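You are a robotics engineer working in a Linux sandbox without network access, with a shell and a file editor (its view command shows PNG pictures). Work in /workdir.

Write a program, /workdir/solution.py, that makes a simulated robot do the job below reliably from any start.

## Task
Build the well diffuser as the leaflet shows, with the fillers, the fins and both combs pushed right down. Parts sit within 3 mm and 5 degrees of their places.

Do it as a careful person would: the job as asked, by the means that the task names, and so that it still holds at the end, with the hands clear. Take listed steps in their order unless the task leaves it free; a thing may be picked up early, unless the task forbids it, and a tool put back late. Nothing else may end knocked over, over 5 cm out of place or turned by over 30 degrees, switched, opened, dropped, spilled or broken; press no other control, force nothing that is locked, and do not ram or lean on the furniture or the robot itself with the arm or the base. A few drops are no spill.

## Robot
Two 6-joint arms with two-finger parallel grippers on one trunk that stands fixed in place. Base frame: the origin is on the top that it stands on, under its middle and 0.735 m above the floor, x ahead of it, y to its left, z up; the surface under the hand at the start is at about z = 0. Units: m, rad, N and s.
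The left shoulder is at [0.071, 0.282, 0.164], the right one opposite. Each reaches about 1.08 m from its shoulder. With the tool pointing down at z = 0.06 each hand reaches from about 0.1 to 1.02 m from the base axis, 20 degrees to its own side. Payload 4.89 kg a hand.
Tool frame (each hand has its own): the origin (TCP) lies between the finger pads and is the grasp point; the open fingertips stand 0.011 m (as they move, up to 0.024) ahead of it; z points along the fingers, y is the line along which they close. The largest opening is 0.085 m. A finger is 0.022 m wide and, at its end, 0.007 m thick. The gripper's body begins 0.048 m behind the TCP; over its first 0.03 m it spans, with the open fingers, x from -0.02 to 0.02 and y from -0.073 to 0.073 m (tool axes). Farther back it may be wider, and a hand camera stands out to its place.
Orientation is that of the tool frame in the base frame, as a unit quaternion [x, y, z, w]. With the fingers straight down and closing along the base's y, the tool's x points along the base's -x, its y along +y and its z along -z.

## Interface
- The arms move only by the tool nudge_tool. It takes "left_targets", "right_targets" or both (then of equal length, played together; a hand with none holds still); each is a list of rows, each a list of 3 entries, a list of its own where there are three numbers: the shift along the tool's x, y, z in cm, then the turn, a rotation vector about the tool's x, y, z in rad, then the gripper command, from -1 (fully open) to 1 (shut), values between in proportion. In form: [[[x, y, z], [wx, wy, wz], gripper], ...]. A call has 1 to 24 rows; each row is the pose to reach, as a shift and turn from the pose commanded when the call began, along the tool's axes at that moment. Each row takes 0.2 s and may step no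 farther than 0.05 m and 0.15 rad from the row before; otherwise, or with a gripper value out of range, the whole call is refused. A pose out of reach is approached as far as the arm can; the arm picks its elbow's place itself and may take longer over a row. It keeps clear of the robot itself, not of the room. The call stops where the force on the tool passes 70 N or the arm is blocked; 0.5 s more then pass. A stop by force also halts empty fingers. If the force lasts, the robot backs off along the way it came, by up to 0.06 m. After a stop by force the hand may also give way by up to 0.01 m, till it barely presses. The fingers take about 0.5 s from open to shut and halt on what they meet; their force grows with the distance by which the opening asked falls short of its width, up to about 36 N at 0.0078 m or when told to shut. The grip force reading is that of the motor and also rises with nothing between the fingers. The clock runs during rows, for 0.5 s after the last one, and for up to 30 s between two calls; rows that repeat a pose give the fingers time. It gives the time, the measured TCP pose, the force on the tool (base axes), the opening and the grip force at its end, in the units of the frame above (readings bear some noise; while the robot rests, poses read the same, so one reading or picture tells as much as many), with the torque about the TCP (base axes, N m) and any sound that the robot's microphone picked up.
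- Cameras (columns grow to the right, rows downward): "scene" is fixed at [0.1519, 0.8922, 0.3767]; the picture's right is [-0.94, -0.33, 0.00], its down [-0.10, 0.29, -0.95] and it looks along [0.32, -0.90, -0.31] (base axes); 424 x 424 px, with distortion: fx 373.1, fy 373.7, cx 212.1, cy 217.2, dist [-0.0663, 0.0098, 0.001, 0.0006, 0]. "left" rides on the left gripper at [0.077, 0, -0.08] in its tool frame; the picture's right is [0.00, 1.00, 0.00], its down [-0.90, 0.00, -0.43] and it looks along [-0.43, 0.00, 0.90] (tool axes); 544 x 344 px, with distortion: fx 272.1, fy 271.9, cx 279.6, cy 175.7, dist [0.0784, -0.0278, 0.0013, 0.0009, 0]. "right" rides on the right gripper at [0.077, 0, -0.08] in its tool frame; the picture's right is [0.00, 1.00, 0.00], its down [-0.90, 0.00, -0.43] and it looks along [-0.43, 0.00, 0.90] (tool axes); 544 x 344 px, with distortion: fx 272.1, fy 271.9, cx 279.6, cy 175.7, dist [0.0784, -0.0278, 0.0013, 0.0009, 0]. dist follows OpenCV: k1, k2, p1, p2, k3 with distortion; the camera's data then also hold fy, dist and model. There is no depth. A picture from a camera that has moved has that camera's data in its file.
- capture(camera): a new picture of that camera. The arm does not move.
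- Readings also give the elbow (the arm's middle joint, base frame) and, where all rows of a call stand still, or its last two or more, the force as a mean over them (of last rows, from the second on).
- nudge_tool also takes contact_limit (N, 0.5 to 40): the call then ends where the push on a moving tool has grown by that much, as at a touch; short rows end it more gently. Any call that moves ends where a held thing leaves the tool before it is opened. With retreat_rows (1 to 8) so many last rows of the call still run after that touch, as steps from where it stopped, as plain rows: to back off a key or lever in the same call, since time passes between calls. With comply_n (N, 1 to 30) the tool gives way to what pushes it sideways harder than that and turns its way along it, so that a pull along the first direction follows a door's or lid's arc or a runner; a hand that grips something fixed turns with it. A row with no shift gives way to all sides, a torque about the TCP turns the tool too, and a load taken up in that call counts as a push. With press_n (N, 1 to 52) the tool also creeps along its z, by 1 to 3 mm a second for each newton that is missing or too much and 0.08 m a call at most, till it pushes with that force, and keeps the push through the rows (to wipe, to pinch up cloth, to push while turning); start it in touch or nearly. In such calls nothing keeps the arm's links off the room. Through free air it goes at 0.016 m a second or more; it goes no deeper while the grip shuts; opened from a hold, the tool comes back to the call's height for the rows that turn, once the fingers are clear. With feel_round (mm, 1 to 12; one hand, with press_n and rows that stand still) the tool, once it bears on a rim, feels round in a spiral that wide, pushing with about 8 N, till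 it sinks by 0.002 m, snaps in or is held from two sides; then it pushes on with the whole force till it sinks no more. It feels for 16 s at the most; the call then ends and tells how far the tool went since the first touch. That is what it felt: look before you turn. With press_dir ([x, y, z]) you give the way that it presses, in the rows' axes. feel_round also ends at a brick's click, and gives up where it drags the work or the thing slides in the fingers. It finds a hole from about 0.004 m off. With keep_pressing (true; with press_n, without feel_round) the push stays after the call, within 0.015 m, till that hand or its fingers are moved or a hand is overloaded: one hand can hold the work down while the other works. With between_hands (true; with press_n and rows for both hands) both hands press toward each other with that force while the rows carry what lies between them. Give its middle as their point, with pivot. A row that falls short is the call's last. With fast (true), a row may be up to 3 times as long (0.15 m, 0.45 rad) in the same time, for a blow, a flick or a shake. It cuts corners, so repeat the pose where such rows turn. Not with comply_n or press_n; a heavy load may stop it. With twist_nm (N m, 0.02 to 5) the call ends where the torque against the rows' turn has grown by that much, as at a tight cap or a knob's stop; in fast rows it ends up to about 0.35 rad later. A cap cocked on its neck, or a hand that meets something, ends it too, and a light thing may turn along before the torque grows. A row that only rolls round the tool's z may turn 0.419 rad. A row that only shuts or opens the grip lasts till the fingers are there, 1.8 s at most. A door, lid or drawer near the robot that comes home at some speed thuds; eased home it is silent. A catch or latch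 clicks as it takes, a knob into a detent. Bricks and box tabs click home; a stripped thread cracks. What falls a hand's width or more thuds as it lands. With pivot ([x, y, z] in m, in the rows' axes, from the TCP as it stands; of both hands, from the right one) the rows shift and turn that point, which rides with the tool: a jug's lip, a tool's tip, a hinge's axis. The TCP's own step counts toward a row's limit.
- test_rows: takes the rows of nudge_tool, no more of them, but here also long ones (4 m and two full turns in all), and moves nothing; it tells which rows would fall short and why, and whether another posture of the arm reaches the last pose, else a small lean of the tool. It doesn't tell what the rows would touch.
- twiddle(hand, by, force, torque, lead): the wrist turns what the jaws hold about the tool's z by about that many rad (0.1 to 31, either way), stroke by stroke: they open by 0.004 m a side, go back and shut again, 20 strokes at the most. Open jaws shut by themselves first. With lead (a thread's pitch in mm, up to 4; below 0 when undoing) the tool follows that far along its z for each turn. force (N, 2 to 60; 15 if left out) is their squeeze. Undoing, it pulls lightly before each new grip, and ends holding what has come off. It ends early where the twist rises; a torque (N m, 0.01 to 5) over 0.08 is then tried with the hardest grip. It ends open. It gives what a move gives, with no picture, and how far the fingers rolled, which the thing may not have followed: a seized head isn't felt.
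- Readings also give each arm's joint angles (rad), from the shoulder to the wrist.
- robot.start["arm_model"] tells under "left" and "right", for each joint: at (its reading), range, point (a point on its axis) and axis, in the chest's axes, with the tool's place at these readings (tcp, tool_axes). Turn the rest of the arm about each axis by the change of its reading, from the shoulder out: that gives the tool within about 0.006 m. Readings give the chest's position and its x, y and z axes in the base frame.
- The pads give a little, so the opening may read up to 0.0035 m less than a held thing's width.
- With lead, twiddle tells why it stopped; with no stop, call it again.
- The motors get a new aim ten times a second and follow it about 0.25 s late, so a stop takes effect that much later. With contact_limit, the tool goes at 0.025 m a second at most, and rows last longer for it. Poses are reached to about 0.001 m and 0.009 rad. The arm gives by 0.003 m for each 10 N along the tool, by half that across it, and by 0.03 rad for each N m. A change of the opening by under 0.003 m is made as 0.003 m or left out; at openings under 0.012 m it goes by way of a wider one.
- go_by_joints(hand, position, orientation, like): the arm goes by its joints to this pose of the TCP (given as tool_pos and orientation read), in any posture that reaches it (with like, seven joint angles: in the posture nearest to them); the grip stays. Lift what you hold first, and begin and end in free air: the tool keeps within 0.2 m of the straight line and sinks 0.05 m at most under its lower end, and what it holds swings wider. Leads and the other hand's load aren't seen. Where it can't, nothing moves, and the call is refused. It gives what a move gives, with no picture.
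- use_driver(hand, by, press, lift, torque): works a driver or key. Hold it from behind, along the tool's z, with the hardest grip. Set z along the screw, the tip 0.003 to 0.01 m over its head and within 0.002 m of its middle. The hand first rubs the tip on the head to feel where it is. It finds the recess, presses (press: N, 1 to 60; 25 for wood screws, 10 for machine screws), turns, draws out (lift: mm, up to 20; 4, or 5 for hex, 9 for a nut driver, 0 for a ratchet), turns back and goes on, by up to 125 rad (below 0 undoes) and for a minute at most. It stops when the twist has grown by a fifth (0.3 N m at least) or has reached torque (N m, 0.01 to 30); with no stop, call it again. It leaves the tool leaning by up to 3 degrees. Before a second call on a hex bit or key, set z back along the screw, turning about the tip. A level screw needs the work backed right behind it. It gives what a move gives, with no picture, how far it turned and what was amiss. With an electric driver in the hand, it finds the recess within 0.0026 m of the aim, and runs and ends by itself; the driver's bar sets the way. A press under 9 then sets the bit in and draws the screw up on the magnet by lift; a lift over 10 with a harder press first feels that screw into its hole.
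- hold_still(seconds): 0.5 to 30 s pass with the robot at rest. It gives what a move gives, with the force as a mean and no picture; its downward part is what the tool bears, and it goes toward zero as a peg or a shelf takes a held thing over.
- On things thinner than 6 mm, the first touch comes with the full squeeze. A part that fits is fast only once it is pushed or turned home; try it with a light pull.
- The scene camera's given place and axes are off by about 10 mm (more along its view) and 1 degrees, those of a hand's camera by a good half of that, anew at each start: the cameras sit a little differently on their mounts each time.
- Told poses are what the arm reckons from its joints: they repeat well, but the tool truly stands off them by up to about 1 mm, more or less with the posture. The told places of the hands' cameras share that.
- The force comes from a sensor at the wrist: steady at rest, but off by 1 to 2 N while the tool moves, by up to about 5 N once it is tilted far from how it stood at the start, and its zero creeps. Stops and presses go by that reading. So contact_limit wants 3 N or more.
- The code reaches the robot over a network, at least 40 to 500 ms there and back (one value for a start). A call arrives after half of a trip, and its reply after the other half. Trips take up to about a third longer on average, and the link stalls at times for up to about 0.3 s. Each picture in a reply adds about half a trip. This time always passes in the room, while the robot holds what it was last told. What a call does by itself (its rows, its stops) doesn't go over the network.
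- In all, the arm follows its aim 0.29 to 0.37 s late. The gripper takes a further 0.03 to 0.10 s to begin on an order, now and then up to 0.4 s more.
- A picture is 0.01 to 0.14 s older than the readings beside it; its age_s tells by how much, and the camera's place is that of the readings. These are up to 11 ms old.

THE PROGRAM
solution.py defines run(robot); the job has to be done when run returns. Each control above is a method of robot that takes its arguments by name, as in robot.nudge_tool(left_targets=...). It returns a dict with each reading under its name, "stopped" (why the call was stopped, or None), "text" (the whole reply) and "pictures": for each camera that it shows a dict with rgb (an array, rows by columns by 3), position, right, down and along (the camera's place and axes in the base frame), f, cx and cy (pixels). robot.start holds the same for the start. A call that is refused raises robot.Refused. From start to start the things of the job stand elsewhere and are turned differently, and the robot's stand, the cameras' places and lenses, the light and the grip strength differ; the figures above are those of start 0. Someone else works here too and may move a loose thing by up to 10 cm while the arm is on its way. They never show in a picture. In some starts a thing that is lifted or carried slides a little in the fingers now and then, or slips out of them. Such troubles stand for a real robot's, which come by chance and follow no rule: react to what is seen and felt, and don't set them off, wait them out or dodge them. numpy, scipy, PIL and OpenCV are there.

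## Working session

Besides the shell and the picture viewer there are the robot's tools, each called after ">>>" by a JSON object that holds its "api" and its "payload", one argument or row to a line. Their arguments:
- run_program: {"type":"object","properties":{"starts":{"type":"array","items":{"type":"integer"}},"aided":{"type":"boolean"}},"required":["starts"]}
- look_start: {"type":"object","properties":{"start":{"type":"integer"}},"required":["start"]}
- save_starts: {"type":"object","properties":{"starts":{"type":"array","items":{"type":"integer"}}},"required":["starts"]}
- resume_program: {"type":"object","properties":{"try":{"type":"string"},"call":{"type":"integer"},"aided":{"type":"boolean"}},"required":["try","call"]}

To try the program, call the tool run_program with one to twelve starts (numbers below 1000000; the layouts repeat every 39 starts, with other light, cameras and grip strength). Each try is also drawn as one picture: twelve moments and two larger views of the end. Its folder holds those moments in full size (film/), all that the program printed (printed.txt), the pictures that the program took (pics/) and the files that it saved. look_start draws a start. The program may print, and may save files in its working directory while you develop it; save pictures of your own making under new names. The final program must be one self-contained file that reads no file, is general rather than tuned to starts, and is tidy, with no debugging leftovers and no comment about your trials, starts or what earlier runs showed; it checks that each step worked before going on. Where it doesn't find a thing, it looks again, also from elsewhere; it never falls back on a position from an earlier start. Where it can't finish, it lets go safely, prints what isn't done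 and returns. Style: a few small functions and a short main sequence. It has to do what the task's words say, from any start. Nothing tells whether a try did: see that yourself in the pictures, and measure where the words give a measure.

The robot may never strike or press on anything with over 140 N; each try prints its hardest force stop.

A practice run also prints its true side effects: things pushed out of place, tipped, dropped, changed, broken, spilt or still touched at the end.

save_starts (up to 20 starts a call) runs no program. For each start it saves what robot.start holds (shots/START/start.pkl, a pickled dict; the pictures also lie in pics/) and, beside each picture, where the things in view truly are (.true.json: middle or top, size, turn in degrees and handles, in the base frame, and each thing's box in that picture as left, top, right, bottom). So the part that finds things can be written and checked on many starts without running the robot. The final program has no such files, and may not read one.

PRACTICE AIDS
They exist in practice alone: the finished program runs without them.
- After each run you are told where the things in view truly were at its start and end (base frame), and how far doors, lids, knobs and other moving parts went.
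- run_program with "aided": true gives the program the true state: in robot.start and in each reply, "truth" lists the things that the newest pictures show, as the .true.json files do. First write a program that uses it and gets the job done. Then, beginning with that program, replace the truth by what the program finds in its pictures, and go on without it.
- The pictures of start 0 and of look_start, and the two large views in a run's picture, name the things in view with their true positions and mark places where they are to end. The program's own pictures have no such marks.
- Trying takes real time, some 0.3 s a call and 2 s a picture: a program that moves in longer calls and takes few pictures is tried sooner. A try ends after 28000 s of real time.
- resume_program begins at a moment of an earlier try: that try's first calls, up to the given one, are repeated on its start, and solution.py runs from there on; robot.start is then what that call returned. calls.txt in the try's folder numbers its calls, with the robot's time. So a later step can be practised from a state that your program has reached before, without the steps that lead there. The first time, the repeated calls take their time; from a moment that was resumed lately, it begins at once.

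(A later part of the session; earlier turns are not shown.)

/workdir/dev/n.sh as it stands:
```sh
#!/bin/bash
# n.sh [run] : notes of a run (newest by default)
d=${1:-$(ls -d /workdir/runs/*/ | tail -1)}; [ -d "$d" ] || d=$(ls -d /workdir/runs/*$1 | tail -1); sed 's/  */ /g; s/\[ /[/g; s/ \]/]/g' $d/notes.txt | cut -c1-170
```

```bash
cd /workdir; cat dev/build.sh; wc -l src/*.py; cat src/f_job.py
```

```text
#!/bin/bash
# build.sh [extra.py] : development build with notes and recording;  build.sh final : clean build
cd /workdir
if [ "$1" = final ]; then cat src/[a-z]_*.py | grep -v '#D$' > solution.py
else cat src/[a-z]_*.py $1 dev/trace.py > solution.py; fi
python3 -m py_compile solution.py && wc -l solution.py
   73 src/a_base.py
  239 src/b_vision.py
  288 src/c_things.py
  124 src/c_ustrays.py
  230 src/d_arm.py
  317 src/e_bench.py
  457 src/f_job.py
 1728 total


# ---------------------------------------------------------------- taking a part

LOOK_BACK = 0.09
FLIP = flat(0, 0, 0, np.pi)
TOP, FOOT = np.eye(4), UPSIDE_DOWN  # the sides from which a hand may come, as turns of the part's z axis
FLANKS = [pose(turn=(k * np.pi / 2, 0, 0)) for k in (1, -1)]
ENDS = [pose(turn=(0, k * np.pi / 2, 0)) for k in (1, -1)]


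def gripped_width(part, grip):
    return np.abs(grip[:3, 1]) @ part.size


def from_top(grip):
    return grip[2, 2] < -0.5


def grip_pose(part, side, offset, lean, depth):
    """A tool pose in the part's frame, with the fingertips some depth along its faces."""
    _, width, height = part.size @ np.abs(side[:3, :3])
    tips = hand_down((offset, 0, height / 2 - min(depth, height - 0.0025) + 0.011 * abs(np.sin(lean))), 0, lean)
    return side @ tips @ shift(z=-fingertip(width))


def grips(bench, part, home, sides, leans):
    """Grips that leave the hand room at both ends of the carry, the plainest first; each either way round."""
    def roomy(grip):
        width = gripped_width(part, grip)
        return ((part.place @ grip)[2, 2] < -0.64 and bench.hand_room(part.place @ grip, width, part) > 0.001
                and (not from_top(grip) or bench.hand_room(bench.board @ home @ grip, width, part) > 0.001))

    usual = {"fin": (-0.016, 0.014, -0.046), "comb": (-0.068, 0, 0.068)}.get(part.kind, (0, 0.03, -0.03))
    for_handing_over = (-0.034, 0.034) + (0, -0.38 * part.size[0]) * part.thin
    depths = min(0.02, part.size[2] - 0.008), 0.0135, 0.0105
    for side in sides:
        endwise = abs(side[0, 2]) > 0.5
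        for lean, offset in [(0, 0)] if endwise else product(leans, usual if side is TOP else for_handing_over):
            found = [next(filter(roomy, (grip_pose(part, turned, offset, lean, depth) for depth in depths)), None)
                     for turned in (side, side @ FLIP)]
            yield [grip for grip in found if grip is not None]


def hover_over(bench, part, target):
    """The part's pose just above everything on the board."""
    clear = max(box.height for box in bench.assembly() + dowels(bench.board))
    return raised(target, clear + 0.11 * part.size[0] - (target[2, 3] - part.size[2] / 2))


def least_twisted(arm, place, poses):
    return sorted(poses, key=lambda T: abs(arm.twist(place @ T)))


def way_round(bench, arm, held, home, start):
    """The part's home, turned so that the arm can bring it there from some pose as it holds it, or None."""
    grip = inv(held.place)
    for side in sorted((home, home @ FLIP), key=lambda side: abs(arm.twist(bench.board @ side @ grip))):
        goal, first = bench.board @ side @ grip, bench.board @ resting_place(bench, held, side)
        hover = hover_over(bench, held, first) @ grip
        beyond = [raised(first @ grip, LOOK_BACK), first @ grip, *round_about(goal, raised(goal, LOOK_BACK))]
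        if (bench.load_free(arm, beyond, held) and any(bench.ways(arm, start, hover, load=held))
                and bench.way_to(arm, hover, beyond=beyond)):
            return side
    return None


def workable(bench, arm, part, grip, home):
    """Whether the arm can take and lift a part by this grip and, if that is at its top, bring it home."""
    goal, held = part.place @ grip, Part(part.kind, inv(grip))
    return (bench.load_free(arm, [goal, lifted(goal, TRAVEL_HEIGHT)], held)
            and bench.way_to(arm, backed_off(goal, LOOK_BACK), beyond=round_about(goal, raised(goal, 0.07)), without=part)
            and (not from_top(grip) or way_round(bench, arm, held, home, raised(goal, 0.025)) is not None))


def plans(bench, part, home):
    """Arms and grips that can bring a part home: upright if that can be done, else leaning."""
    arms = sorted(bench.arms, key=lambda arm: max(np.linalg.norm(arm.base - T[:2, 3]) for T in (part.place, bench.board))
                  + np.linalg.norm(arm.base - part.place[:2, 3]))
    for arm, leans in [(arms[0], (0, 0.25, 0.5)), (arms[1], (0, 0.25)), (arms[0], (0.75, -0.25)), (arms[1], (0.5, -0.25))]:
        if np.linalg.norm(arm.base - part.place[:2, 3]) < 1 and bench.calibrate(arm):
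            bench.take_over(arm, part)
            for either_way in grips(bench, part, home, [TOP, *FLANKS, FOOT, *ENDS], leans):
                for grip in least_twisted(arm, part.place, either_way):
                    arm.opening = gripped_width(part, grip) + 0.01
                    if workable(bench, arm, part, grip, home):
                        yield arm, grip


def squared(held):
    """A part's pose in the hand once the fingers have centred it."""
    axis = held.place[:3, np.abs(held.place[1, :3]).argmax()]
    place = pose(turn=np.cross(axis * np.sign(axis[1]), (0, 1, 0))) @ held.place
    place[1, 3] = 0
    return Part(held.kind, place)


def pinch(arm, part, grip):
    """Close in on a part and grip it; gives its pose in the hand, or None with the hand drawn back."""
    goal, width = part.place @ grip, gripped_width(part, grip)
    edgewise = width > EDGEWISE  # then the fingers feel for what the plate lies on
    if (arm.settle(backed_off(goal, 0.03))
            and not arm.move(backed_off(goal, -0.009 * edgewise), pace=0.002 if edgewise else 0.004, contact_limit=5 if edgewise else 7)):
        arm.move(backed_off(arm.aim, fingertip(width) - fingertip(arm.opening) + 0.0004))
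    there = (inv(goal) @ arm.tool)[2, 3] > -0.0045
    note("  pinch", there, (inv(goal) @ arm.tool)[:3, 3] * 1e3, arm.force)  #D
    if there and arm.grip(width):
        return squared(part.moved(inv(arm.tool)))
    arm.fingers(width + 0.01)
    arm.move(backed_off(arm.aim, LOOK_BACK), pace=0.015)
    return None


def take(bench, arm, part, grip):
    """Look at the part from above, grip it and lift it; gives its pose in the hand, or None."""
    bench.take_over(arm, part)
    arm.opening = gripped_width(part, grip) + 0.01
    if not bench.travel(arm, backed_off(part.place @ grip, LOOK_BACK)):
        return None
    if part is not bench.stray and not bench.sight_part(arm, part):
        return None
    held = pinch(arm, part, grip)
    if held:
        bench.remove(part)
        arm.move(raised(arm.aim, 0.025), pace=0.012)
    return held


def freeing_stroke(bench, part, normal):
    """The level shift that takes a part into the open, but not straight down its sloping face, where fingertips slide off.

    A plate that leans on something is just drawn past upright: it then sinks into its slot or falls the other way."""
    def merit(stroke):
        gaps = np.min([box.distance(np.vstack([points + s * stroke for s in (0.2, 0.6, 1)])) for box in bench.solids(part)], 0)
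        outlying = np.linalg.norm((part.place[:2, 3] + stroke[:2] - (0.32, 0)) * (1, 0.2))
        return np.sqrt(np.minimum(gaps, 0.03)).mean() - 0.15 * outlying - 10 * max(normal @ stroke - 0.012, 0)

    if part.thin and 0.8 < abs(part.place[2, 2]) < 0.985 and abs(part.place[2, 0]) < 0.15:
        return -1.35 * part.size[2] * normal * (1, 1, 0)
    points = apply(part.place, LATTICE * part.size) * (1, 1, 0)
    return max((0.09 * np.array([np.cos(angle), np.sin(angle), 0]) for angle in np.arange(32) * np.pi / 16), key=merit)


def drag_clear(bench, part):
    """Draw a part that cannot be gripped into the open, under the shut fingertips; gives where it should then lie."""
    axis = np.abs(part.place[2, :3]).argmax()
    normal = part.place[:3, axis] * np.sign(part.place[2, axis])
    stroke = freeing_stroke(bench, part, normal)
    spots = apply(part.place, np.outer((0, -0.25, 0.25), (part.size[0], 0, 0))) + normal * part.size[axis] / 2
    for lean, arm in product((0, 0.5, -0.5), bench.nearest_first(part.place[:3, 3])):
        bench.take_over(arm, part)
        arm.opening = 0
        for spot in spots + (0, 0, 0.011 * abs(lean)):
            touches = [backed_off(hand_down(spot, yaw, lean), fingertip(0)) for yaw in np.arange(12) * np.pi / 6]
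            for touch in least_twisted(arm, np.eye(4), touches):
                if (min(bench.hand_room(pose(s * stroke) @ raised(touch, 0.002), 0, part) for s in (0, 0.5, 1)) > 0.001
                        and bench.travel(arm, raised(touch, 0.04), beyond=[touch, pose(stroke) @ touch])):
                    arm.move(raised(touch, -0.015), pace=0.004, contact_limit=4)
                    note("drag", stroke * 1e3, normal, (arm.tool - touch)[:3, 3] * 1e3, arm.force)  #D
                    arm.push(5, stroke, contact_limit=25)
                    arm.move(raised(arm.aim, LOOK_BACK), pace=0.015)
                    return part.place[:3, 3] + stroke
    raise Stuck(f"the {part.kind} is out of reach")


def hold_outs(bench, arm, held, side):
    """Hold a part between the arms in one pose after another, with some side of it turned to the other hand."""
    turn = Rotation.align_vectors([(0, arm.out, 1), (0, -arm.out, 1)], [-held.place[2, :3], side[:3, 2]], (1, 10))[0]
    for x, yaw in product((0.34, 0.4), (0.25, -0.25, 0.55, -0.55)):
        goal = flat(x, 0, 0.25, yaw) @ pose(turn=turn.as_rotvec()) @ inv(held.place)
        bench.take_over(arm)
        if bench.travel(arm, goal, load=held, beyond=[backed_off(goal, LOOK_BACK + 0.04)]):
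            yield held.moved(arm.tool)


def meetings(bench, giver, held, home, sides):
    """Bring the other hand before a held part, at one grip after another that is clear of the giver's."""
    taker, given = bench.other(giver), inv(held.place)
    for side in (side for side in sides if abs(side[:3, 2] @ given[:3, 2]) < 0.7):
        for part in hold_outs(bench, giver, held, side):
            for either_way in grips(bench, part, home, [side], (0,)):
                for grip in least_twisted(taker, part.place, either_way):
                    goal, taker.opening = part.place @ grip, gripped_width(part, grip) + 0.024
                    if (abs(apply(grip - given, (0, 0, 0.015))[0]) > 0.044
                            and bench.travel(taker, backed_off(goal, LOOK_BACK), beyond=round_about(goal, backed_off(goal, 0.02)))):
                        yield part, grip


def hand_over(bench, giver, held, home, sides):
    """Pass a part to the other hand, which takes it from the first of these sides that it can."""
    taker = bench.other(giver)
    for part, grip in islice(meetings(bench, giver, held, home, sides), 4):
        note("NB", "meeting", giver.side, -grip[:3, 2], grip[:3, 3])  #D
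        hand = [box.moved(giver.tool) for box in hand_boxes(giver.width)]
        if right_way_up([taker.look()], part, hand) is not part:
            bench.take_over(giver)
            return giver, Part(held.kind, held.place @ UPSIDE_DOWN)
        taken = pinch(taker, part, grip)
        giver.move(giver.aim)
        if taken:
            giver.fingers(giver.width + 0.01)
            for arm in (giver, taker):
                arm.move(backed_off(arm.aim, LOOK_BACK), pace=0.015)
            bench.take_over(taker)
            return taker, taken
    raise Stuck(f"the {held.kind} cannot be handed over")


def made_ready(bench, arm, held, home):
    """Pass a part from hand to hand until one has it by its top and can put it in; gives arm, hold and place."""
    unable = None
    for _ in range(7):
        if from_top(inv(held.place)):
            side, unable = way_round(bench, arm, held, home, arm.aim), arm
            if side is not None:
                return arm, held, side
        taker = bench.other(arm)
        arm, held = hand_over(bench, arm, held, home, [TOP] * (taker.calibrated and taker is not unable) + FLANKS + ENDS)
    raise Stuck(f"the {held.kind} cannot be brought to the board")


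# ---------------------------------------------------------------- putting it in

def carry(bench, arm, held, spot):
    """Bring a part over a spot on the board; gives the picture that shows it is there."""
    for _ in range(4):
        board = bench.board
        hover = hover_over(bench, held, board @ spot) @ inv(held.place) @ shift(-0.008 * (not held.thin))
        if np.linalg.norm((arm.tool - hover)[:2, 3]) < 0.05 and np.linalg.norm(turn_of(inv(arm.tool) @ hover)) < 0.1:
            arm.move(raised(arm.aim, hover[2, 3] - arm.aim[2, 3]), hover, pace=0.01)
        elif not bench.travel(arm, hover, load=held):
            raise Stuck(f"the {held.kind} cannot be carried to the board")
        view = arm.look()
        seen = bench.sight_board(view, [held.moved(view.tool)])
        if not seen:
            arm.move(raised(hover, 0.16))
            seen = bench.sight_board(arm.look(), [held.moved(arm.tool)])
            arm.move(hover)
        if seen and apart(held, board @ spot, bench.board @ spot) < 0.003:
            truth(arm, held)  #D
            return view
    raise Stuck("the board does not stay in sight")


def filler_beside(bench, side):
    """Which way from a fin's place its neighbouring filler lies, and the height of that filler's top."""
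    filler = min((part for part in bench.fitted if not part.thin), key=lambda part: abs(part.place[0, 3] - side[0, 3]))
    return np.sign(apply(inv(side), filler.place[:3, 3])[1]), filler.height


def resting_place(bench, held, side):
    """Where a part is first set down: a fin on a filler's top, a comb on the board's margin, a filler in its place."""
    if held.kind == "fin":
        way, top = filler_beside(bench, side)
        return side @ shift(0, 0.01 * way, top - GROOVE_FLOOR)
    return side @ shift(y=-0.0195 * held.thin * np.sign(inv(side)[1, 3]))


def gauge(bench, arm, held, side):
    """Carry a part to the board and learn how it sits in the hand by now.

    A thin part is first pressed on a flat spot, which sets it straight and tells how low it hangs."""
    if not held.thin:
        return fit_held(carry(bench, arm, held, side), held)
    spot = resting_place(bench, held, side)
    carry(bench, arm, held, spot)
    goal = bench.board @ spot @ inv(held.place)
    arm.settle(raised(goal, arm.aim[2, 3] - goal[2, 3]))
    arm.move(raised(goal, -0.003), pace=0.004, contact_limit=6)
    bears = arm.push(12)
    note("  rested", (inv(bench.board @ spot)[:3, :3] @ (arm.tool - goal)[:3, 3]) * 1e3, turn_of(inv(goal) @ arm.tool) * 1e3, arm.force)  #D
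    slid = (arm.tool - goal)[2, 3]
    if not (bears and -0.012 < slid < 0.02):
        return None
    if slid > 0.007:
        arm.fingers(held.size[1] + 0.008)
        arm.move(raised(arm.aim, -slid), pace=0.004, contact_limit=6)
        if not arm.grip(held.size[1]):
            raise Dropped(arm)
        arm.push(12)
    view = arm.look()
    along = (inv(bench.board @ spot) @ view.tool - inv(held.place))[0, 3]
    held = squared(Part(held.kind, inv(view.tool) @ bench.board @ spot @ shift(along)))
    if held.kind == "comb":
        return fit_end(view, held)
    bench.sight_board(view, [held.moved(view.tool)])
    truth(arm, held)  #D
    return held


def feed_fin(bench, arm, held, side):
    """Lower a fin past its filler, the corner nearer to the hand first; slide that to the groove's end and level the fin."""
    def at(along, aside, height, tilt=0.04):
        place = bench.board @ side @ shift(end * along, aside, height - GROOVE_FLOOR) @ corner @ pose(turn=(0, end * tilt, 0))
        return place @ inv(held.place @ corner)

    end = np.copysign(1, inv(held.place)[0, 3])
    corner = shift(end * held.size[0] / 2, 0, -held.size[2] / 2)
    way, top = filler_beside(bench, side)
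    away = -0.002 * way
    sway = [at(-0.003, 0.0012 * (-1) ** k, BOARD_TOP - 0.001 * k) for k in range(4)]
    arm.settle(at(-0.003, away, top + 0.004), [raised(arm.aim, 0.006)])
    return (arm.move(at(-0.003, away, top - 0.009), at(-0.003, 0, top - 0.009), at(-0.003, 0, 0.019), pace=0.003, contact_limit=10)
            and arm.move(*sway, at(-0.003, 0, 0.015), pace=0.0009, contact_limit=12)
            and arm.move(at(0.0015, 0, 0.015), at(0.0015, 0, 0.015, 0), at(0.001, 0, 0.012, 0), pace=0.0012, contact_limit=12))


def feed_comb(bench, arm, held, side):
    """Work a comb's slots into the fins' notches, swaying it sideways; False once it is felt to stand on a fin."""
    def at(height, aside=0.0):
        return bench.board @ side @ shift(0, aside, height) @ inv(held.place)

    carry(bench, arm, held, side)
    if not (arm.settle(at(0.069)) and arm.move(at(0.035), pace=0.002, contact_limit=7)):
        return False
    force, torque = arm.force, arm.torque
    for height in (0.0305, 0.0285, 0.0265):
        arm.move(*[at(height + 0.0005 * k, 0.0018 * (-1) ** k) for k in (3, 2, 1, 0)], at(height), pace=0.002)
        note("  swayed", (inv(at(0)) @ arm.tool)[:3, 3] * 1e3, arm.force - force, (arm.torque - torque) @ arm.tool[:3, 1])  #D
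        if (arm.force - force)[2] > 4.5:
            return False
    return abs((arm.torque - torque) @ arm.tool[:3, 1]) < 0.22


def insert(bench, arm, held, side):
    """Lower a held part into its place and push it home; gives how far it stays too high."""
    if held.thin and not (feed_fin if held.kind == "fin" else feed_comb)(bench, arm, held, side):
        note("  fed False", "left %.1f" % ((arm.tool - bench.board @ side @ inv(held.place))[2, 3] * 1e3))  #D
        return np.inf
    goal = bench.board @ side @ inv(held.place)
    if not held.thin:
        arm.settle(raised(goal, 0.019))
    arm.move(goal, pace=0.002, contact_limit=7)
    note("  lowered", arm.stopped is not None, "off", (arm.tool - goal)[:3, 3] * 1e3, arm.force)  #D
    if (arm.tool - goal)[2, 3] > 0.004 and not held.thin:
        arm.push(10, feel_round=4)
        note("  felt", arm.stopped, "off", (arm.tool - goal)[:3, 3] * 1e3, arm.force)  #D
    if (arm.tool - goal)[2, 3] < 0.004 or held.kind == "comb":
        arm.push(11)
        note("  pushed", arm.stopped, "off", (arm.tool - goal)[:3, 3] * 1e3, arm.force)  #D
    return (arm.tool - goal)[2, 3]


def put(bench, arm, held, side):
    """Carry a part to its place, push it home and let go; whether it then sits there."""
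    steps = (0, 0, 0.0015, -0.0015, 0.003, -0.003) if held.kind == "comb" else (0, 0, 0.005, -0.005)
    overhang = held.size[0] / 2 - abs(inv(held.place)[0, 3])  # the shorter it is, the less a raised far end lifts the hand
    for along in steps:
        gauged = gauge(bench, arm, held, side)
        held = gauged or held
        left = insert(bench, arm, held, side @ shift(along)) if gauged else np.inf
        if left < (min(0.05 * overhang, 0.0025) if held.thin else 0.008):
            for slack in (0.01, 0.002, 0.01) if held.kind == "fin" else (0.01,):  # closing loosely stands a fin upright
                arm.fingers(held.size[1] + slack)
            arm.move(raised(arm.aim, LOOK_BACK), pace=0.015)
            if arm.aim[2, 2] > -0.93:
                bench.travel(arm, hand_down(arm.aim[:3, 3], yaw_of(arm.aim)), 0)
            sure = left < 0.0025 and held.kind != "comb"
            return bench.sits(arm, held.kind, side) and (sure or press_down(bench, arm, held.kind, side))
    raise Stuck(f"a {held.kind} does not go in")


def press_down(bench, arm, kind, side):
    """Press with the fingertips on a filler's middle or on both ends of a comb; whether it is right down."""
    arm.opening, heights = 0, []
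    for x in (-3 * PITCH, 3 * PITCH) if kind == "comb" else (0,):
        tip = apply(bench.board @ side, (x, 0, KINDS[kind][0][2] / 2))
        goal = hand_down(tip + (0, 0, fingertip(0)), yaw_of(arm.aim))
        if bench.travel(arm, raised(goal, 0.015), 0.13):
            arm.move(goal, pace=0.003, contact_limit=8)
            arm.push(15)
            heights.append((arm.tool - goal)[2, 3])
            arm.move(raised(arm.aim, 0.02))
    note("pressed down", np.array(heights) * 1e3)  #D
    return all(height < 0.0025 for height in heights)


def next_part(bench, kind):
    """A fallen part, else the loose one of this kind that stands at the near end of its row."""
    if not (bench.stray or any(part.kind == kind for part in bench.loose) or bench.search(kind)):
        raise Stuck(f"no {kind} was found")
    parts = [bench.stray] if bench.stray else [part for part in bench.loose if part.kind == kind]
    return min((parts[0], parts[-1]), key=lambda part: np.linalg.norm((part.place - bench.board)[:2, 3]))


def at_home(part, place):
    """Whether a part that was found after a mishap sits in its place after all."""
    off = inv(place) @ part.place
    return np.all(np.abs(off[:3, 3]) < (0.002, 0.0035, 0.0012)) and min(abs(off[0, 0]), off[2, 2]) > 0.9965


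def install(bench, kind, home):
    """Bring a part of this kind to its place, starting anew after a mishap."""
    misses = 0
    for _ in range(20):
        part = next_part(bench, kind)
        if at_home(part, bench.board @ home):
            bench.remove(part)
            return
        choices = list(islice(plans(bench, part, home), misses + 1))
        if not (choices or misses or bench.stray):  # first make sure that it is there
            bench.search(kind, part.place[:3, 3])
            misses = 1
            continue
        if (not choices or misses > 3) and (part is bench.stray or not part.thin):
            near, misses = drag_clear(bench, part), 0
            bench.remove(part)
            bench.find_stray(kind, near, [part.place])
            continue
        if not choices:
            raise Stuck(f"the {kind} is out of reach")
        arm, grip = choices[-1]
        note("==", kind, arm.side, "at", part.place[:3, 3], "grip", -grip[:3, 2], grip[:3, 3])  #D
        try:
            held = take(bench, arm, part, grip)
            misses = 0 if held else misses + 1
            if held:
                arm, held, side = made_ready(bench, arm, held, home)
                if put(bench, arm, held, side):
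                    return
            elif part is not bench.stray and misses < 3 and bench.search(kind, part.place[:3, 3]):
                continue
        except Dropped as dropped:
            arm = dropped.args[0]
            note("DROPPED", kind, arm.tool[:3, 3])  #D
            arm.move(raised(arm.aim, 0.05))
        bench.remove(part)
        bench.find_stray(kind, (part.place if misses else arm.tool)[:3, 3], [part.place, bench.board @ home])
    raise Stuck(f"a {kind} could not be put in")


def withdraw(bench, arm):
    """Lower what a hand still holds until it rests, let go, and take the hand away."""
    with suppress(Dropped):
        if arm.holding:
            arm.move(raised(arm.aim, -arm.aim[2, 3]), pace=0.005, contact_limit=5)
            arm.fingers(arm.width + 0.01)
            arm.move(raised(arm.aim, LOOK_BACK), pace=0.015)
    with suppress(Stuck, arm.robot.Refused):
        bench.park(arm)


def run(robot):
    bench = Bench(robot)
    try:
        for arm in bench.arms:
            arm.unfold()
        bench.survey()
        for kind, home in LEAFLET:
            install(bench, kind, home)
            bench.fitted.append(Part(kind, home))
        bench.inspect()
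    except (Stuck, robot.Refused) as why:
        left = ", ".join(kind for kind, _ in LEAFLET[len(bench.fitted):])
        print(f"Not finished: {why}. Still to go in: {left or 'nothing'}")
        for arm in bench.arms:
            withdraw(bench, arm)
```

```bash
cd /workdir; ls; ls dev | head -80; cat n.sh; cat dev/resume.py | head -60; ls tries 2>/dev/null | tail -5
```

```text
__pycache__
dev
pics
runs
shots
solution.py
src
start0
base.txt
build.sh
cal1.py
cmp25.py
col.py
col2.py
comb
comblib.py
combtest.py
core.py
d.sh
e.py
e1.py
e2.py
f1.py
f2.py
f3.py
f4.py
f5.py
fake.py
feat.pkl
final_v1.py
final_v2.py
g.py
h2
held.pkl
held.py
held2.pkl
inject.py
inject_late.py
inject_rack.py
k1.py
k2.py
k3.py
k4.py
kin.py
lay.py
lay0.pkl
lay1.pkl
layouts.py
lib0.py
lib1.py
lint.py
lm.py
m.png
m2.png
m_left.png
m_right.png
mont.py
mounts.pkl
n.sh
new.txt
new2.txt
post.py
pr.sh
q.py
reach.pkl
replay.py
resume.py
s.sh
sb.pkl
sb.py
seat
src_v1
src_v2
st.pkl
st.py
strays
strip.py
sub.py
t1.py
t10.py
t11.py
t12.py
t13.py
t14.py
t15.py
t2.py
t20.py
t21.py
"""resume.py run call extra.py : build solution.py whose resumed(robot) gives the bench as it was at that call"""
import sys,subprocess
from replay import *
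run,call,extra=sys.argv[1],int(sys.argv[2]),sys.argv[3]
ns=replay(run,until=call); b=ns['bench']
def pack(x):
    if isinstance(x,np.ndarray): return f'np.array({x.tolist()})'
    if isinstance(x,ns['Part']): return f'Part({x.kind!r},{pack(x.place)})'
    if isinstance(x,ns['Box']): return f'Box({pack(x.size)},{pack(x.place)})'
    if isinstance(x,(list,tuple)): return '['+','.join(map(pack,x))+']'
    if isinstance(x,dict): return '{'+','.join(f'{k!r}:{pack(v)}' for k,v in x.items())+'}'
    if isinstance(x,np.generic): return repr(x.item())
    return repr(x)
st=calls(run)[0]
src='\n\ndef resumed(robot):\n    start=robot.start; robot.start=dict(start,arm_model=%s)\n    bench=Bench(robot)\n'%pack({s:{'point':[list(st['arm_model'][s]['point'][0])]} for s in ('left','right')})
src+='    bench.__dict__.update(%s)\n'%pack({k:v for k,v in b.__dict__.items() if k!='arms'})
for i,a in enumerate(b.arms): src+='    bench.arms[%d].__dict__.update(%s)\n'%(i,pack({k:v for k,v in a.__dict__.items() if k!='robot'}))
src+='    return bench\n'
open('/tmp/extra.py','w').write(src+open(extra).read())
subprocess.run(['/workdir/dev/build.sh','/tmp/extra.py'])cat: n.sh: No such file or directory
```

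```bash
cd /workdir; cat src/e_bench.py; cat src/d_arm.py
```

```text
# ---------------------------------------------------------------- the bench

SURVEY = [(0.3, 0.25), (0.28, -0.2), (0.4, -0.35), (0.25, -0.7), (0.4, 0.05), (0.12, -0.12), (0.3, 0.6)]
ROUND_TRIP = [(0, 0.35, 0.42, 0), (0.6, 0.3, 0.3, -0.08), (1.4, 0.3, 0.24, 0), (0, -0.1, 0.24, 0.06),  # yaw, pitch, distance, aside
              (-1.3, 0.3, 0.24, 0), (-0.6, 0, 0.26, 0), (-1.5, -0.25, 0.28, 0), (1.5, -0.25, 0.28, 0)]
MAST = (0.0, 0.0)
SURE = 0.8  # the score from which the pose of a fallen part is trusted


class Bench:
    """What is known of the things on the bench, and the two arms that work there."""

    def __init__(self, robot):
        self.arms = [Arm(robot, "left"), Arm(robot, "right")]
        self.board = None
        self.fitted = []  # in the board's frame
        self.loose = []
        self.stray = None  # a part that has fallen
        self.stands = {}

    def assembly(self):
        return [] if self.board is None else [box.moved(self.board) for box in (BOARD, *self.fitted)]

    def solids(self, without=None):
        return [box for box in (*self.assembly(), *self.loose, *self.stands.values(), self.stray) if box and box is not without]

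    def remove(self, part):
        self.loose, self.stray = [other for other in self.loose if other is not part], None

    def other(self, arm):
        return self.arms[arm is self.arms[0]]

    def nearest_first(self, at):
        return sorted(self.arms, key=lambda arm: np.linalg.norm(arm.base - at[:2]))

    # ------------------------------------------------------------ room to move

    def shoulder_free(self, arm, headings, without=None):
        """Whether the shoulder's housing misses the tall parts while the arm turns through these headings."""
        swept = np.array([(*arm.shoulder(h), 0.077) for h in (arm.heading(arm.aim), *np.linspace(min(headings), max(headings), 50))])
        gaps = [box.distance(swept) for box in self.solids(without) if box.height > 0.077]
        return all(gap.min() > min(0.028, gap[0] - 0.002) for gap in gaps)

    def load_free(self, arm, way, load):
        """Whether a held part misses the robot's own columns along a way."""
        other = self.other(arm)
        for A, B in zip(way, way[1:]):
            for T in (between(A, B, s) for s in (0, 0.33, 0.67, 1)):
                box, z = load.moved(T), (T @ load.place)[2, 3]
                spots = [(*foot, z) for foot in (MAST, arm.base, other.base)]
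                spots += [(*one.shoulder(one.heading(tool)), max(z, 0.12)) for one, tool in ((arm, T), (other, other.tool))]
                if np.any(box.distance(spots) < (0.05, 0.08, 0.08, 0.075, 0.075)):
                    return False
        return True

    def hand_room(self, T, width, without=None):
        """The least gap between the hand and the bench top or any known thing."""
        hand = [box.moved(T) for box in hand_boxes(width)]
        gaps = [box.corners()[:, 2].min() for box in hand]
        for thing in self.solids(without) + dowels(self.board):
            if thing.distance(T[:3, 3]) < 0.2:
                points = thing.edges(thing.place[:3, 3] + (0, 0, 1))[:, :3]
                gaps += [min(box.distance(points).min(), thing.distance(box.corners()).min()) for box in hand]
        return min(gaps)

    def clearing(self, way, load):
        """The height of the hand at which a held part just clears the things along a way."""
        spots = np.vstack([np.linspace(A[:3, 3], B[:3, 3], 4) for A, B in zip(way, way[1:])]) * (1, 1, 0)
        reach = np.linalg.norm(load.corners(), axis=1).max()
        top = max([box.height for box in self.solids() if box.distance(spots).min() < reach + 0.04], default=0)
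        hang = max(T[2, 3] - load.moved(T).corners()[:, 2].min() for T in way)
        return top + hang + 0.02 + 0.12 * load.size[0]

    def ways(self, arm, start, goal, height=TRAVEL_HEIGHT, load=None):
        """Ways between two poses that keep off the wall and keep a held part clear: direct, by a hub, or swinging wide."""
        def route(height, by_hub, radius):
            stops = [start, arm.facing(-0.3 * arm.out, 0.4, height + 0.05), goal] if by_hub else [start, goal]
            return [T for leg in zip(stops, stops[1:]) for T in arm.route(*leg, height, radius)]

        for shape in ((False, 0.32), (True, 0.32), (False, 0.43)):
            way = route(height, *shape)
            if load is not None:
                way = route(self.clearing(way, load), *shape)
            if max(map(past_wall, way)) <= past_wall(start) + 0.01 and (load is None or self.load_free(arm, way, load)):
                yield way

    def way_to(self, arm, goal, height=TRAVEL_HEIGHT, load=None, beyond=(), without=None):
        """A way that the arm can take to a pose and on through some more, or None."""
        if any(past_wall(T) for T in (goal, *beyond)):
            return None
        for way in self.ways(arm, arm.aim, goal, height, load):
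            whole = [*way, *beyond]
            if not self.shoulder_free(arm, [arm.heading(T) for T in whole], without):
                return None
            if arm.reaches(whole):
                return way
        return None

    def travel(self, arm, goal, height=TRAVEL_HEIGHT, load=None, beyond=()):
        way = self.way_to(arm, goal, height, load, beyond)
        return way is not None and arm.move(*way)

    def park(self, arm, turn=1.3):
        """Swing an arm up and outwards, as far as its shoulder has room."""
        if arm.parked >= turn:
            return
        now = arm.heading(arm.tool)
        if self.board is None:
            heading = arm.out * max(arm.out * now, 0)
        else:
            headings = arm.out * np.arange(turn, -0.5, -0.1)
            heading = next((h for h in headings if self.shoulder_free(arm, [now, h - 0.05, h + 0.05])), now)
        way = next(filter(None, (self.way_to(arm, arm.facing(heading, 0.46, HIGH), height) for height in (0.3, TRAVEL_HEIGHT, HIGH))), None)
        if way is None:
            raise Stuck(f"the {arm.side} arm cannot make room")
        if not arm.move(*way):  # something unseen is in the way
            there = arm.heading(arm.tool)
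            self.travel(arm, arm.facing(there + np.clip(now - there, -0.3, 0.3), 0.46, HIGH), 0.3)
        arm.parked = turn

    def take_over(self, arm, part=None):
        """Park the other arm, and farther round if a part stands at its foot."""
        other = self.other(arm)
        self.park(other, 2.4 if part and part.distance((*other.base, part.place[2, 3])) < 0.22 else 1.3)

    # ------------------------------------------------------------ finding things

    def overviews(self, first=None):
        """Pictures from high up, over one spot after another."""
        for x, y in ([] if first is None else [first[:2]]) + SURVEY:
            spot = min(x, 0.41 - 0.12 * abs(y)), y
            for arm in self.nearest_first(np.array(spot)):
                self.take_over(arm)
                arm.opening = 0.016
                if any(self.travel(arm, aimed((*spot, 0), 0.54, yaw, 0.35), 0.32) for yaw in (0, -1.0 * arm.out)):
                    yield arm, arm.look()
                    break

    def views_round(self, arm, at, turn=0.0):
        """Pictures of a spot from several sides."""
        arm.opening = 0.016
        towards = np.arctan2(*(at[:2] - arm.base)[::-1]) + turn
        for yaw, pitch, distance, aside in ROUND_TRIP:
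            if self.travel(arm, aimed(apply(flat(*at, towards), (0, aside, 0)), distance, towards + yaw, pitch), 0.16):
                yield arm.look()

    def side_views(self, arm):
        """Pictures from either side of where the hand is, to which it comes back each time."""
        above = arm.aim
        for way in (1, -1):
            if self.travel(arm, above @ shift(y=0.08 * way), 0):
                view = arm.look()
                if not self.travel(arm, above, 0):
                    return
                yield view

    def spot_board(self, view):
        """Take the empty board's rough pose from a picture that shows enough of it."""
        mask = ndimage.grey_closing(evidence(view, "beech"), 9)
        for near, _ in blobs(view, mask > 0.7, BOARD_TOP, 0.1):
            score, place = locate(view, mask, [BOARD], near, 0.12, HALF_TURN, 0.004, 0.012)
            note("board outline", score)  #D
            if score > 0.5 and fit_board(view, place, [], [], (0.01, 0.01, 0.02, 1e-6, 1e-6, 0.1), (5, 4, 3, 2))[0] > 0.5:
                self.board = place
                return True
        return False

    def spot_parts(self, view, kind):
        """Add the parts of a kind that a picture shows to the loose ones."""
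        known = [box for box in self.solids() if getattr(box, "kind", None) != kind and box is not self.stands.get(kind)]
        count = self.missing(kind) if kind in ROWS else 1
        for score, place in sorted(sightings(view, kind, count, known), key=itemgetter(0), reverse=True):
            parts = [part.moved(place) for part in standing(kind, count)]
            if score < 0.45 or not self.missing(kind) or any(box.distance(parts[0].place[:3, 3]) < 0.01 for box in self.loose):
                continue
            share = 1
            if kind not in ROWS:
                parts[0].place, share, _ = fit_pose([view], parts[0].outline, parts[0].place, LEVEL, known, (3, 2, 2))
            note("sighting", kind, score, share, place[:2, 3])  #D
            if share > max(0.65, 1.3 - score):
                self.loose += parts
                if kind in ROWS and count == ROWS[kind][0]:
                    self.stands[kind] = Box(ROWS[kind][2], place @ shift(z=ROWS[kind][2][2] / 2))

    def missing(self, kind):
        return sum(want == kind for want, _ in LEAFLET) - sum(part.kind == kind for part in (*self.fitted, *self.loose))

    def survey(self):
        """Find the board, learn from it how the cameras sit, and find the parts."""
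        seen = []
        for arm, view in self.overviews():
            seen.append((arm, view))
            if self.board is None and not self.spot_board(view):
                continue
            while seen:
                arm, view = seen.pop()
                self.calibrate(arm)
                view.mount = arm.mount
                for kind in ("fin", "comb", "low filler", "middling filler", "high filler"):
                    if self.missing(kind):
                        self.spot_parts(view, kind)
            if not any(self.missing(kind) for kind in KINDS):
                break
        if self.board is None:
            raise Stuck("the board was not found")
        for arm in self.arms:
            self.calibrate(arm)
        if "fin" in self.stands:
            self.search("fin", self.stands["fin"].place[:3, 3])

    def search(self, kind, first=None):
        """Look anew for the loose parts of a kind; False, with nothing changed, if none is seen standing."""
        before = self.loose
        for _, view in self.overviews(first):
            self.loose = [part for part in before if part.kind != kind]
            self.spot_parts(view, kind)
            if any(part.kind == kind for part in self.loose):
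                return True
            self.loose = before
        return False

    def look_round(self, kind, near, likely, turn):
        """Look from all round at a spot; gives the best guess at a fallen part there, if any, and how sure that is."""
        views = []
        for arm in self.nearest_first(near):
            if len(views) < 5 and np.linalg.norm(arm.base - near[:2]) < 0.85 and self.calibrate(arm):
                self.take_over(arm)
                views += self.views_round(arm, np.array([*near[:2], 0.03]), turn)
        if len(views) < 2:
            return None, 0
        if np.linalg.norm(self.board[:2, 3] - near[:2]) < 0.25:
            self.sight_board(views[0])
        return locate_stray(views, kind, self.solids(), near, likely)

    def find_stray(self, kind, near, likely):
        """Find a part that has fallen near some spot; while there is a doubt, look again and then farther afield."""
        afield = sorted((np.array([*spot, 0]) for spot in SURVEY), key=lambda spot: np.linalg.norm(spot - near))
        best, found, origin = 0.4, None, near
        for k, turn in enumerate((0, 0.3, -0.3, 0, 0.3, -0.3, 0)):
            part, score = self.look_round(kind, near, [found.place, *likely] if found else likely, turn)
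            if part: note("stray", score, part.place[:3, 3], part.place[2, :3]); true_stray(part)  #D
            central = part is None or np.linalg.norm(part.place[:2, 3] - near[:2]) < 0.1
            if part:  # things seldom fall far
                score -= 0.4 * max(np.linalg.norm(part.place[:2, 3] - origin[:2]) - 0.2, 0)
            if score > best or central and score > SURE:
                best, found = score, part
            if central and best > SURE:
                break
            near = (found or part).place[:3, 3] if part and (k < 2 or best > SURE) else afield.pop(0)
        if not found:
            raise Stuck(f"a fallen {kind} was not found")
        self.stray = found

    def calibrate(self, arm):
        """Look at the board from several sides to learn how this hand's camera sits."""
        if arm.calibrated or np.linalg.norm(self.board[:2, 3] - arm.base) > 0.85:
            return arm.calibrated
        self.take_over(arm)
        views = []
        for view in self.views_round(arm, apply(self.board, (0, 0, BOARD_TOP))):
            if views or self.fitted or self.spot_board(view):
                board, share, _ = calibrate(views + [view], self.board, self.fitted)
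                note("calibrating", arm.side, len(views), share, board[:2, 3], yaw_of(board), (inv(CAMERA_MOUNT) @ view.mount)[:3, 3] * 1e3)  #D
                views = views + [view] if share > 0.85 else []
                if views:
                    self.board, arm.mount = board, view.mount
            if len(views) == 5:
                break
        arm.calibrated = len(views) >= 4
        return arm.calibrated

    def sight_board(self, view, hidden=()):
        """Measure the board anew, which may have been moved; False if the picture does not show it well."""
        mask, outline = evidence(view, "any", hidden), self.board
        for reach, turn in ((0.11, 0.5), (0.05, 0.2), (0.02, 0.08)):
            yaws = yaw_of(outline) + np.linspace(-turn, turn, 11)
            _, outline = locate(view, mask, [BOARD, *self.fitted], outline[:2, 3], reach, yaws, 0.0025, 0.012)
        share, board = fit_board(view, self.board, self.fitted, hidden, LEVEL, (4, 2, 2))
        if apart(BOARD, outline, board) > 0.012 or share < 0.7:
            share, board = max((share, board), fit_board(view, outline, self.fitted, hidden, LEVEL, (8, 4, 2, 2)), key=itemgetter(0))
        note("board", share, "outline %.0f" % (apart(BOARD, outline, board) * 1e3), (inv(self.board) @ board)[:2, 3] * 1e3, yaw_of(inv(self.board) @ board) * 1e3)  #D
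        if share > (0.55 if apart(BOARD, outline, board) < 0.012 else 0.75):
            self.board = board
            return True
        return False

    def sight_part(self, arm, part):
        """Measure anew a standing part under the hand; False if it is not about where it was."""
        above = arm.look()
        for beside in self.side_views(arm) if part.thin else [None]:
            place = fit_standing(above, beside, part, self.assembly(), self.solids(part))
            if place is not None:
                part.place = place
                return True
        return False

    def sits(self, arm, kind, side):
        """Whether a part under the hand is seen in its place."""
        above = arm.look()
        leans(above)  #D
        self.sight_board(above, [Part(kind, self.board @ side)])
        part = Part(kind, self.board @ side)
        if part.thin:
            return any(seated(above, beside, part, self.assembly()) for beside in self.side_views(arm))
        top = [[(x, y, part.size[2] / 2) for x in np.linspace(-0.036, 0.036, 40)] for y in (-0.004, 0.004)]
        found = sample(evidence(above, part.wood), above.project(apply(part.place, top)), 0.5)
        note("check", np.sum(found > 0.5), np.sum(found < 0.5))  #D
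        return np.sum(found > 0.5) > 1.5 * np.sum(found < 0.5) + 8

    def inspect(self):
        """Take the hand up clear of the finished work, and have a last look at it."""
        arm = next(arm for arm in self.nearest_first(self.board[:3, 3]) if arm.calibrated)
        self.take_over(arm)
        if not any(self.sight_board(view) for view in self.views_round(arm, self.board[:3, 3])):
            raise Stuck("the finished work does not look as the leaflet shows")


# ---------------------------------------------------------------- one arm

WRIST_OFFSET = 0.134
TRAVEL_HEIGHT = 0.2
HIGH = 0.42
EDGEWISE = 0.06  # a grip wider than this takes a plate by its edges
GIVE = 0.00042  # how far the aim runs ahead of the hand for each newton of a push


class Stuck(Exception):
    """The job cannot go on."""


class Dropped(Exception):
    """A part has left the fingers of the arm that is given."""


class Arm:
    def __init__(self, robot, side):
        self.robot, self.side = robot, side
        self.base = np.array(robot.start["arm_model"][side]["point"][0][:2])
        self.out = np.sign(self.base[1])
        self.mount, self.calibrated = CAMERA_MOUNT, False
        self.opening = FULL_OPENING
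        self.bias = np.zeros(3)
        self.parked = 0  # how far round it was asked to park
        self.holding = None  # the opening on the part in the hand
        self.read(robot.start)
        self.aim = self.tool  # the pose last commanded, from which rows count

    def read(self, reply):
        def get(name):
            return np.array(reply[f"{self.side}_{name}"], float)

        self.tool = pose(get("tool_pos") + self.bias, Rotation.from_quat(get("orientation")).as_rotvec())
        self.force, self.torque, self.width = get("ft_force"), get("torque"), float(get("grip_width"))
        self.stopped = reply["stopped"] or "out of reach" in reply.get("text", "")
        if self.stopped:
            self.aim = self.tool
        if self.holding and (self.width < self.holding - 0.002 or "left the tool" in reply["text"]):
            self.holding = None
            raise Dropped(self)

    def unfold(self):
        """Bring an arm that starts bent over backwards, or with its wrist flipped, into the usual posture."""
        model = self.robot.start["arm_model"][self.side]
        start, tool = np.array(model["at"]), self.tool
        if start[5] > 0 and abs(wrap(self.heading(tool) + self.out * start[0])) < 0.5:
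            return
        points = np.add(model["point"], self.robot.start["chest position"])
        upright = start[0], -0.5, 0, 1.0, 0.5, np.pi / 2, 0
        turned = min(start[0], 0), *upright[1:]
        for angles in np.vstack([np.linspace(start, upright, 4)[1:], np.linspace(upright, turned, 4)[1:]]):
            T = tool
            for point, axis, change in reversed([*zip(points, np.array(model["axis"]), angles - start)]):
                T = pose(point, change * axis) @ pose(-point) @ T
            with suppress(self.robot.Refused):
                at, turn = T[:3, 3].tolist(), Rotation.from_matrix(T[:3, :3]).as_quat().tolist()
                self.read(self.robot.go_by_joints(hand=self.side, position=at, orientation=turn, like=angles.tolist()))
        self.aim = self.tool
        self.move(self.facing(self.heading(self.tool), 0.4, HIGH))

    def look(self):
        view = View(self.robot.capture(camera=self.side)["pictures"][self.side], self.mount, self.width)
        self.bias += 0.5 * (view.tool[:3, 3] - self.tool[:3, 3])
        self.tool = view.tool
        return view

    def rows(self, poses):
        grip = float(np.clip(1 - 2 * self.opening / FULL_OPENING, -1, 1))
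        rows, last = [], np.zeros(3)
        for T in poses:
            step = inv(self.aim) @ T
            turn = turn_of(step)
            if np.linalg.norm(turn - last) > np.pi:
                turn *= 1 - 2 * np.pi / np.linalg.norm(turn)
            rows.append([(100 * step[:3, 3]).tolist(), turn.tolist(), grip])
            last = turn
        return {f"{self.side}_targets": rows}

    def move(self, *goals, pace=0.04, **options):
        """Go straight through some poses; False if the arm was stopped or fell short."""
        poses, last = [], self.aim
        for goal in goals:
            step = inv(last) @ goal
            n = int(max(np.linalg.norm(step[:3, 3]) / pace, np.linalg.norm(turn_of(step)) / 0.13)) + 1
            poses += [between(last, goal, (k + 1) / n) for k in range(n)]
            last = goal
        self.parked = 0
        while poses:
            turns = [np.linalg.norm(turn_of(inv(self.aim) @ T)) for T in poses[:24]]
            n = next((k for k, turn in enumerate(turns) if turn > 2.5), len(turns))
            rows, self.aim, poses = self.rows(poses[:n]), poses[n - 1], poses[n:]
            self.read(self.robot.nudge_tool(**rows, **options))
            miss = inv(self.tool) @ self.aim
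            if self.stopped or np.linalg.norm(miss[:3, 3]) > 0.015 or np.linalg.norm(turn_of(miss)) > 0.05:
                if "contact_limit" not in options: note("move ended", self.stopped, miss[:3, 3] * 1e3)  #D
                return False
        return True

    def settle(self, goal, via=()):
        """Go to a pose in free air, and correct the landing as far as the arm's steps allow; False if it fell short."""
        if not self.move(*via, goal, pace=0.01):
            return False
        for _ in range(3):
            slip, turn = (self.tool - goal)[:3, 3], turn_of(self.tool @ inv(goal))
            slip, turn = slip * (np.abs(slip) > 0.00065), turn * (np.abs(turn) > 0.0055)
            if not slip.any() and not turn.any():
                break
            aim = pose(turn=0.6 * turn) @ self.aim
            aim[:3, 3] = self.aim[:3, 3] + 0.6 * slip
            self.aim = aim
            self.move(goal)
        return True

    def push(self, force, stroke=None, **options):
        """Press straight down with some force, on the spot or along a level stroke, then ease off; whether something bore it."""
        poses = [self.aim] * 6 + ([] if stroke is None else [pose(s * stroke) @ self.aim for s in np.linspace(0, 1, 16)])
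        self.read(self.robot.nudge_tool(**self.rows(poses), press_n=force, press_dir=(-self.aim[2, :3]).tolist(), **options))
        reached, felt = self.tool, np.clip(self.force[2], 0, force)
        self.aim = raised(reached, -GIVE * felt)
        self.move(raised(reached, -0.001))
        note("  push", felt, "->", self.force, (self.tool - reached)[:3, 3] * 1e3)  #D
        return felt > force / 2

    def fingers(self, opening, **options):
        self.opening, self.holding = opening, None
        self.move(self.aim, **options)

    def grip(self, width):
        """Squeeze with full force; whether the fingers hold something of that width."""
        self.fingers(width - 0.011 if width > EDGEWISE else 0)  # shutting from wide open sweeps the tips far forward
        note("gripped", self.width)  #D
        if -0.002 < self.width - width < 0.0015:
            self.holding = self.width
        return self.holding is not None

    def heading(self, T):
        """Direction of the arm's plane with the tool at T."""
        wrist = apply(T, (0, 0, -0.242))[:2] - self.base
        return np.arctan2(wrist[1], wrist[0]) + self.out * np.arcsin(min(WRIST_OFFSET / np.linalg.norm(wrist), 1))

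    def twist(self, T):
        """How far the wrist's last joint is from its middle with the tool at T."""
        link = np.cross(T[:3, 2], flat(0, 0, 0, self.heading(T))[:3, 1])
        return np.arctan2(-T[:3, 1] @ link, -T[:3, 0] @ link)

    def facing(self, heading, ahead, height):
        """The upright tool pose that has the arm's plane in that direction."""
        at = apply(flat(*self.base, 0, heading), (ahead, -self.out * WRIST_OFFSET, height))
        return hand_down(at, heading)

    def shoulder(self, heading):
        """Where the shoulder's housing hangs, low over the bench."""
        return apply(flat(*self.base, 0, heading), (0, -self.out * 0.138, 0))[:2]

    def route(self, start, goal, height, radius):
        """Waypoints up to a height, over and round the arm's own foot, and down to the goal."""
        ends = [lifted(T, height) for T in (start, goal)]
        yaws = [self.heading(T) + self.twist(T) for T in (start, goal)]
        yaws = [yaw + wrap(yaw_of(T) - yaw) for yaw, T in zip(yaws, ends)]
        tilts = [flat(0, 0, 0, -yaw_of(T)) @ T for T in ends]
        a, b = (complex(*(T[:2, 3] - self.base)) for T in ends)
        way = []
        for s in np.linspace(0, 1, min(int(max(abs(b - a) / 0.12, abs(yaws[1] - yaws[0]) / 0.5)), 5) + 2):
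            spot = (1 - s) * a + s * b
            if abs(np.angle(b) - np.angle(a)) > 1.5:
                spot = abs(spot) * np.exp(1j * ((1 - s) * np.angle(a) + s * np.angle(b)))
            if 0 < s < 1:
                spot *= max(1, radius / abs(spot))
            T = flat(0, 0, 0, (1 - s) * yaws[0] + s * yaws[1]) @ between(*tilts, s)
            T[:3, 3] = *(self.base + (spot.real, spot.imag)), (1 - s) * ends[0][2, 3] + s * ends[1][2, 3]
            way.append(T)
        return way + [goal]

    def reaches(self, way):
        try:
            return "every row is in reach" in self.robot.test_rows(**self.rows(way[-24:]))["text"]
        except self.robot.Refused:
            return False


def backed_off(T, distance):
    return T @ shift(z=-distance)


def raised(T, height):
    return shift(z=height) @ T


def past_wall(T):
    """How far the hand or the wrist goes past the line that keeps them off the wall behind the bench."""
    return max(0, *(x + 0.12 * abs(y) - 0.63 for x, y, _ in apply(T, [(0, 0, 0), (0, 0, -0.242)])))


def lifted(T, height):
    """A pose drawn back to some height, or raised to it where the wall is behind it."""
    rise = max(height - T[2, 3], 0)
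    back = backed_off(T, rise / max(-T[2, 2], 0.7))
    return raised(T, rise) if past_wall(back) else back


def round_about(low, high):
    """A way up and down between two poses, a little to all sides of them, for testing reach with a margin."""
    sides = 0.006 * np.array([(1, 0), (0, 1), (-1, 0), (0, -1)])
    return [shift(x, y) @ T for k, (x, y) in enumerate(sides) for T in (low, high)[::(-1) ** k]]


def aimed(at, distance, yaw, pitch):
    """The tool pose whose camera has a point in the free upper part of its picture."""
    T = hand_down((0, 0, 0), yaw, pitch)
    T[:3, 3] = np.array(at) - apply(T @ CAMERA_MOUNT, distance * np.array([0, -0.14, 0.99]))
    return T


def fingertip(opening):
    """How far the fingertips stand ahead of the tool's origin."""
    return 0.0238 - 2.2 * (opening - 0.01) ** 2


def hand_boxes(width):
    """The room that the hand takes up while it shuts on something, in the tool's frame."""
    boxes = [Box((0.08, 0.08, 0.2), shift(z=-0.16)), Box((0.04, max(0.135, 0.075 + width), 0.04), shift(z=-0.068)),
             Box((0.05, 0.06, 0.04), shift(0.08, 0, -0.09))]
    for breadth, thickness, start, end in ((0.022, 0.013, 0, 0.02), (0.024, 0.021, 0.02, 0.038), (0.038, 0.038, 0.038, 0.075)):
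        boxes += [Box((breadth, thickness, end - start), shift(0, side * (width + thickness) / 2, fingertip(width) - (start + end) / 2))
                  for side in (-1, 1)]
    return boxes
```

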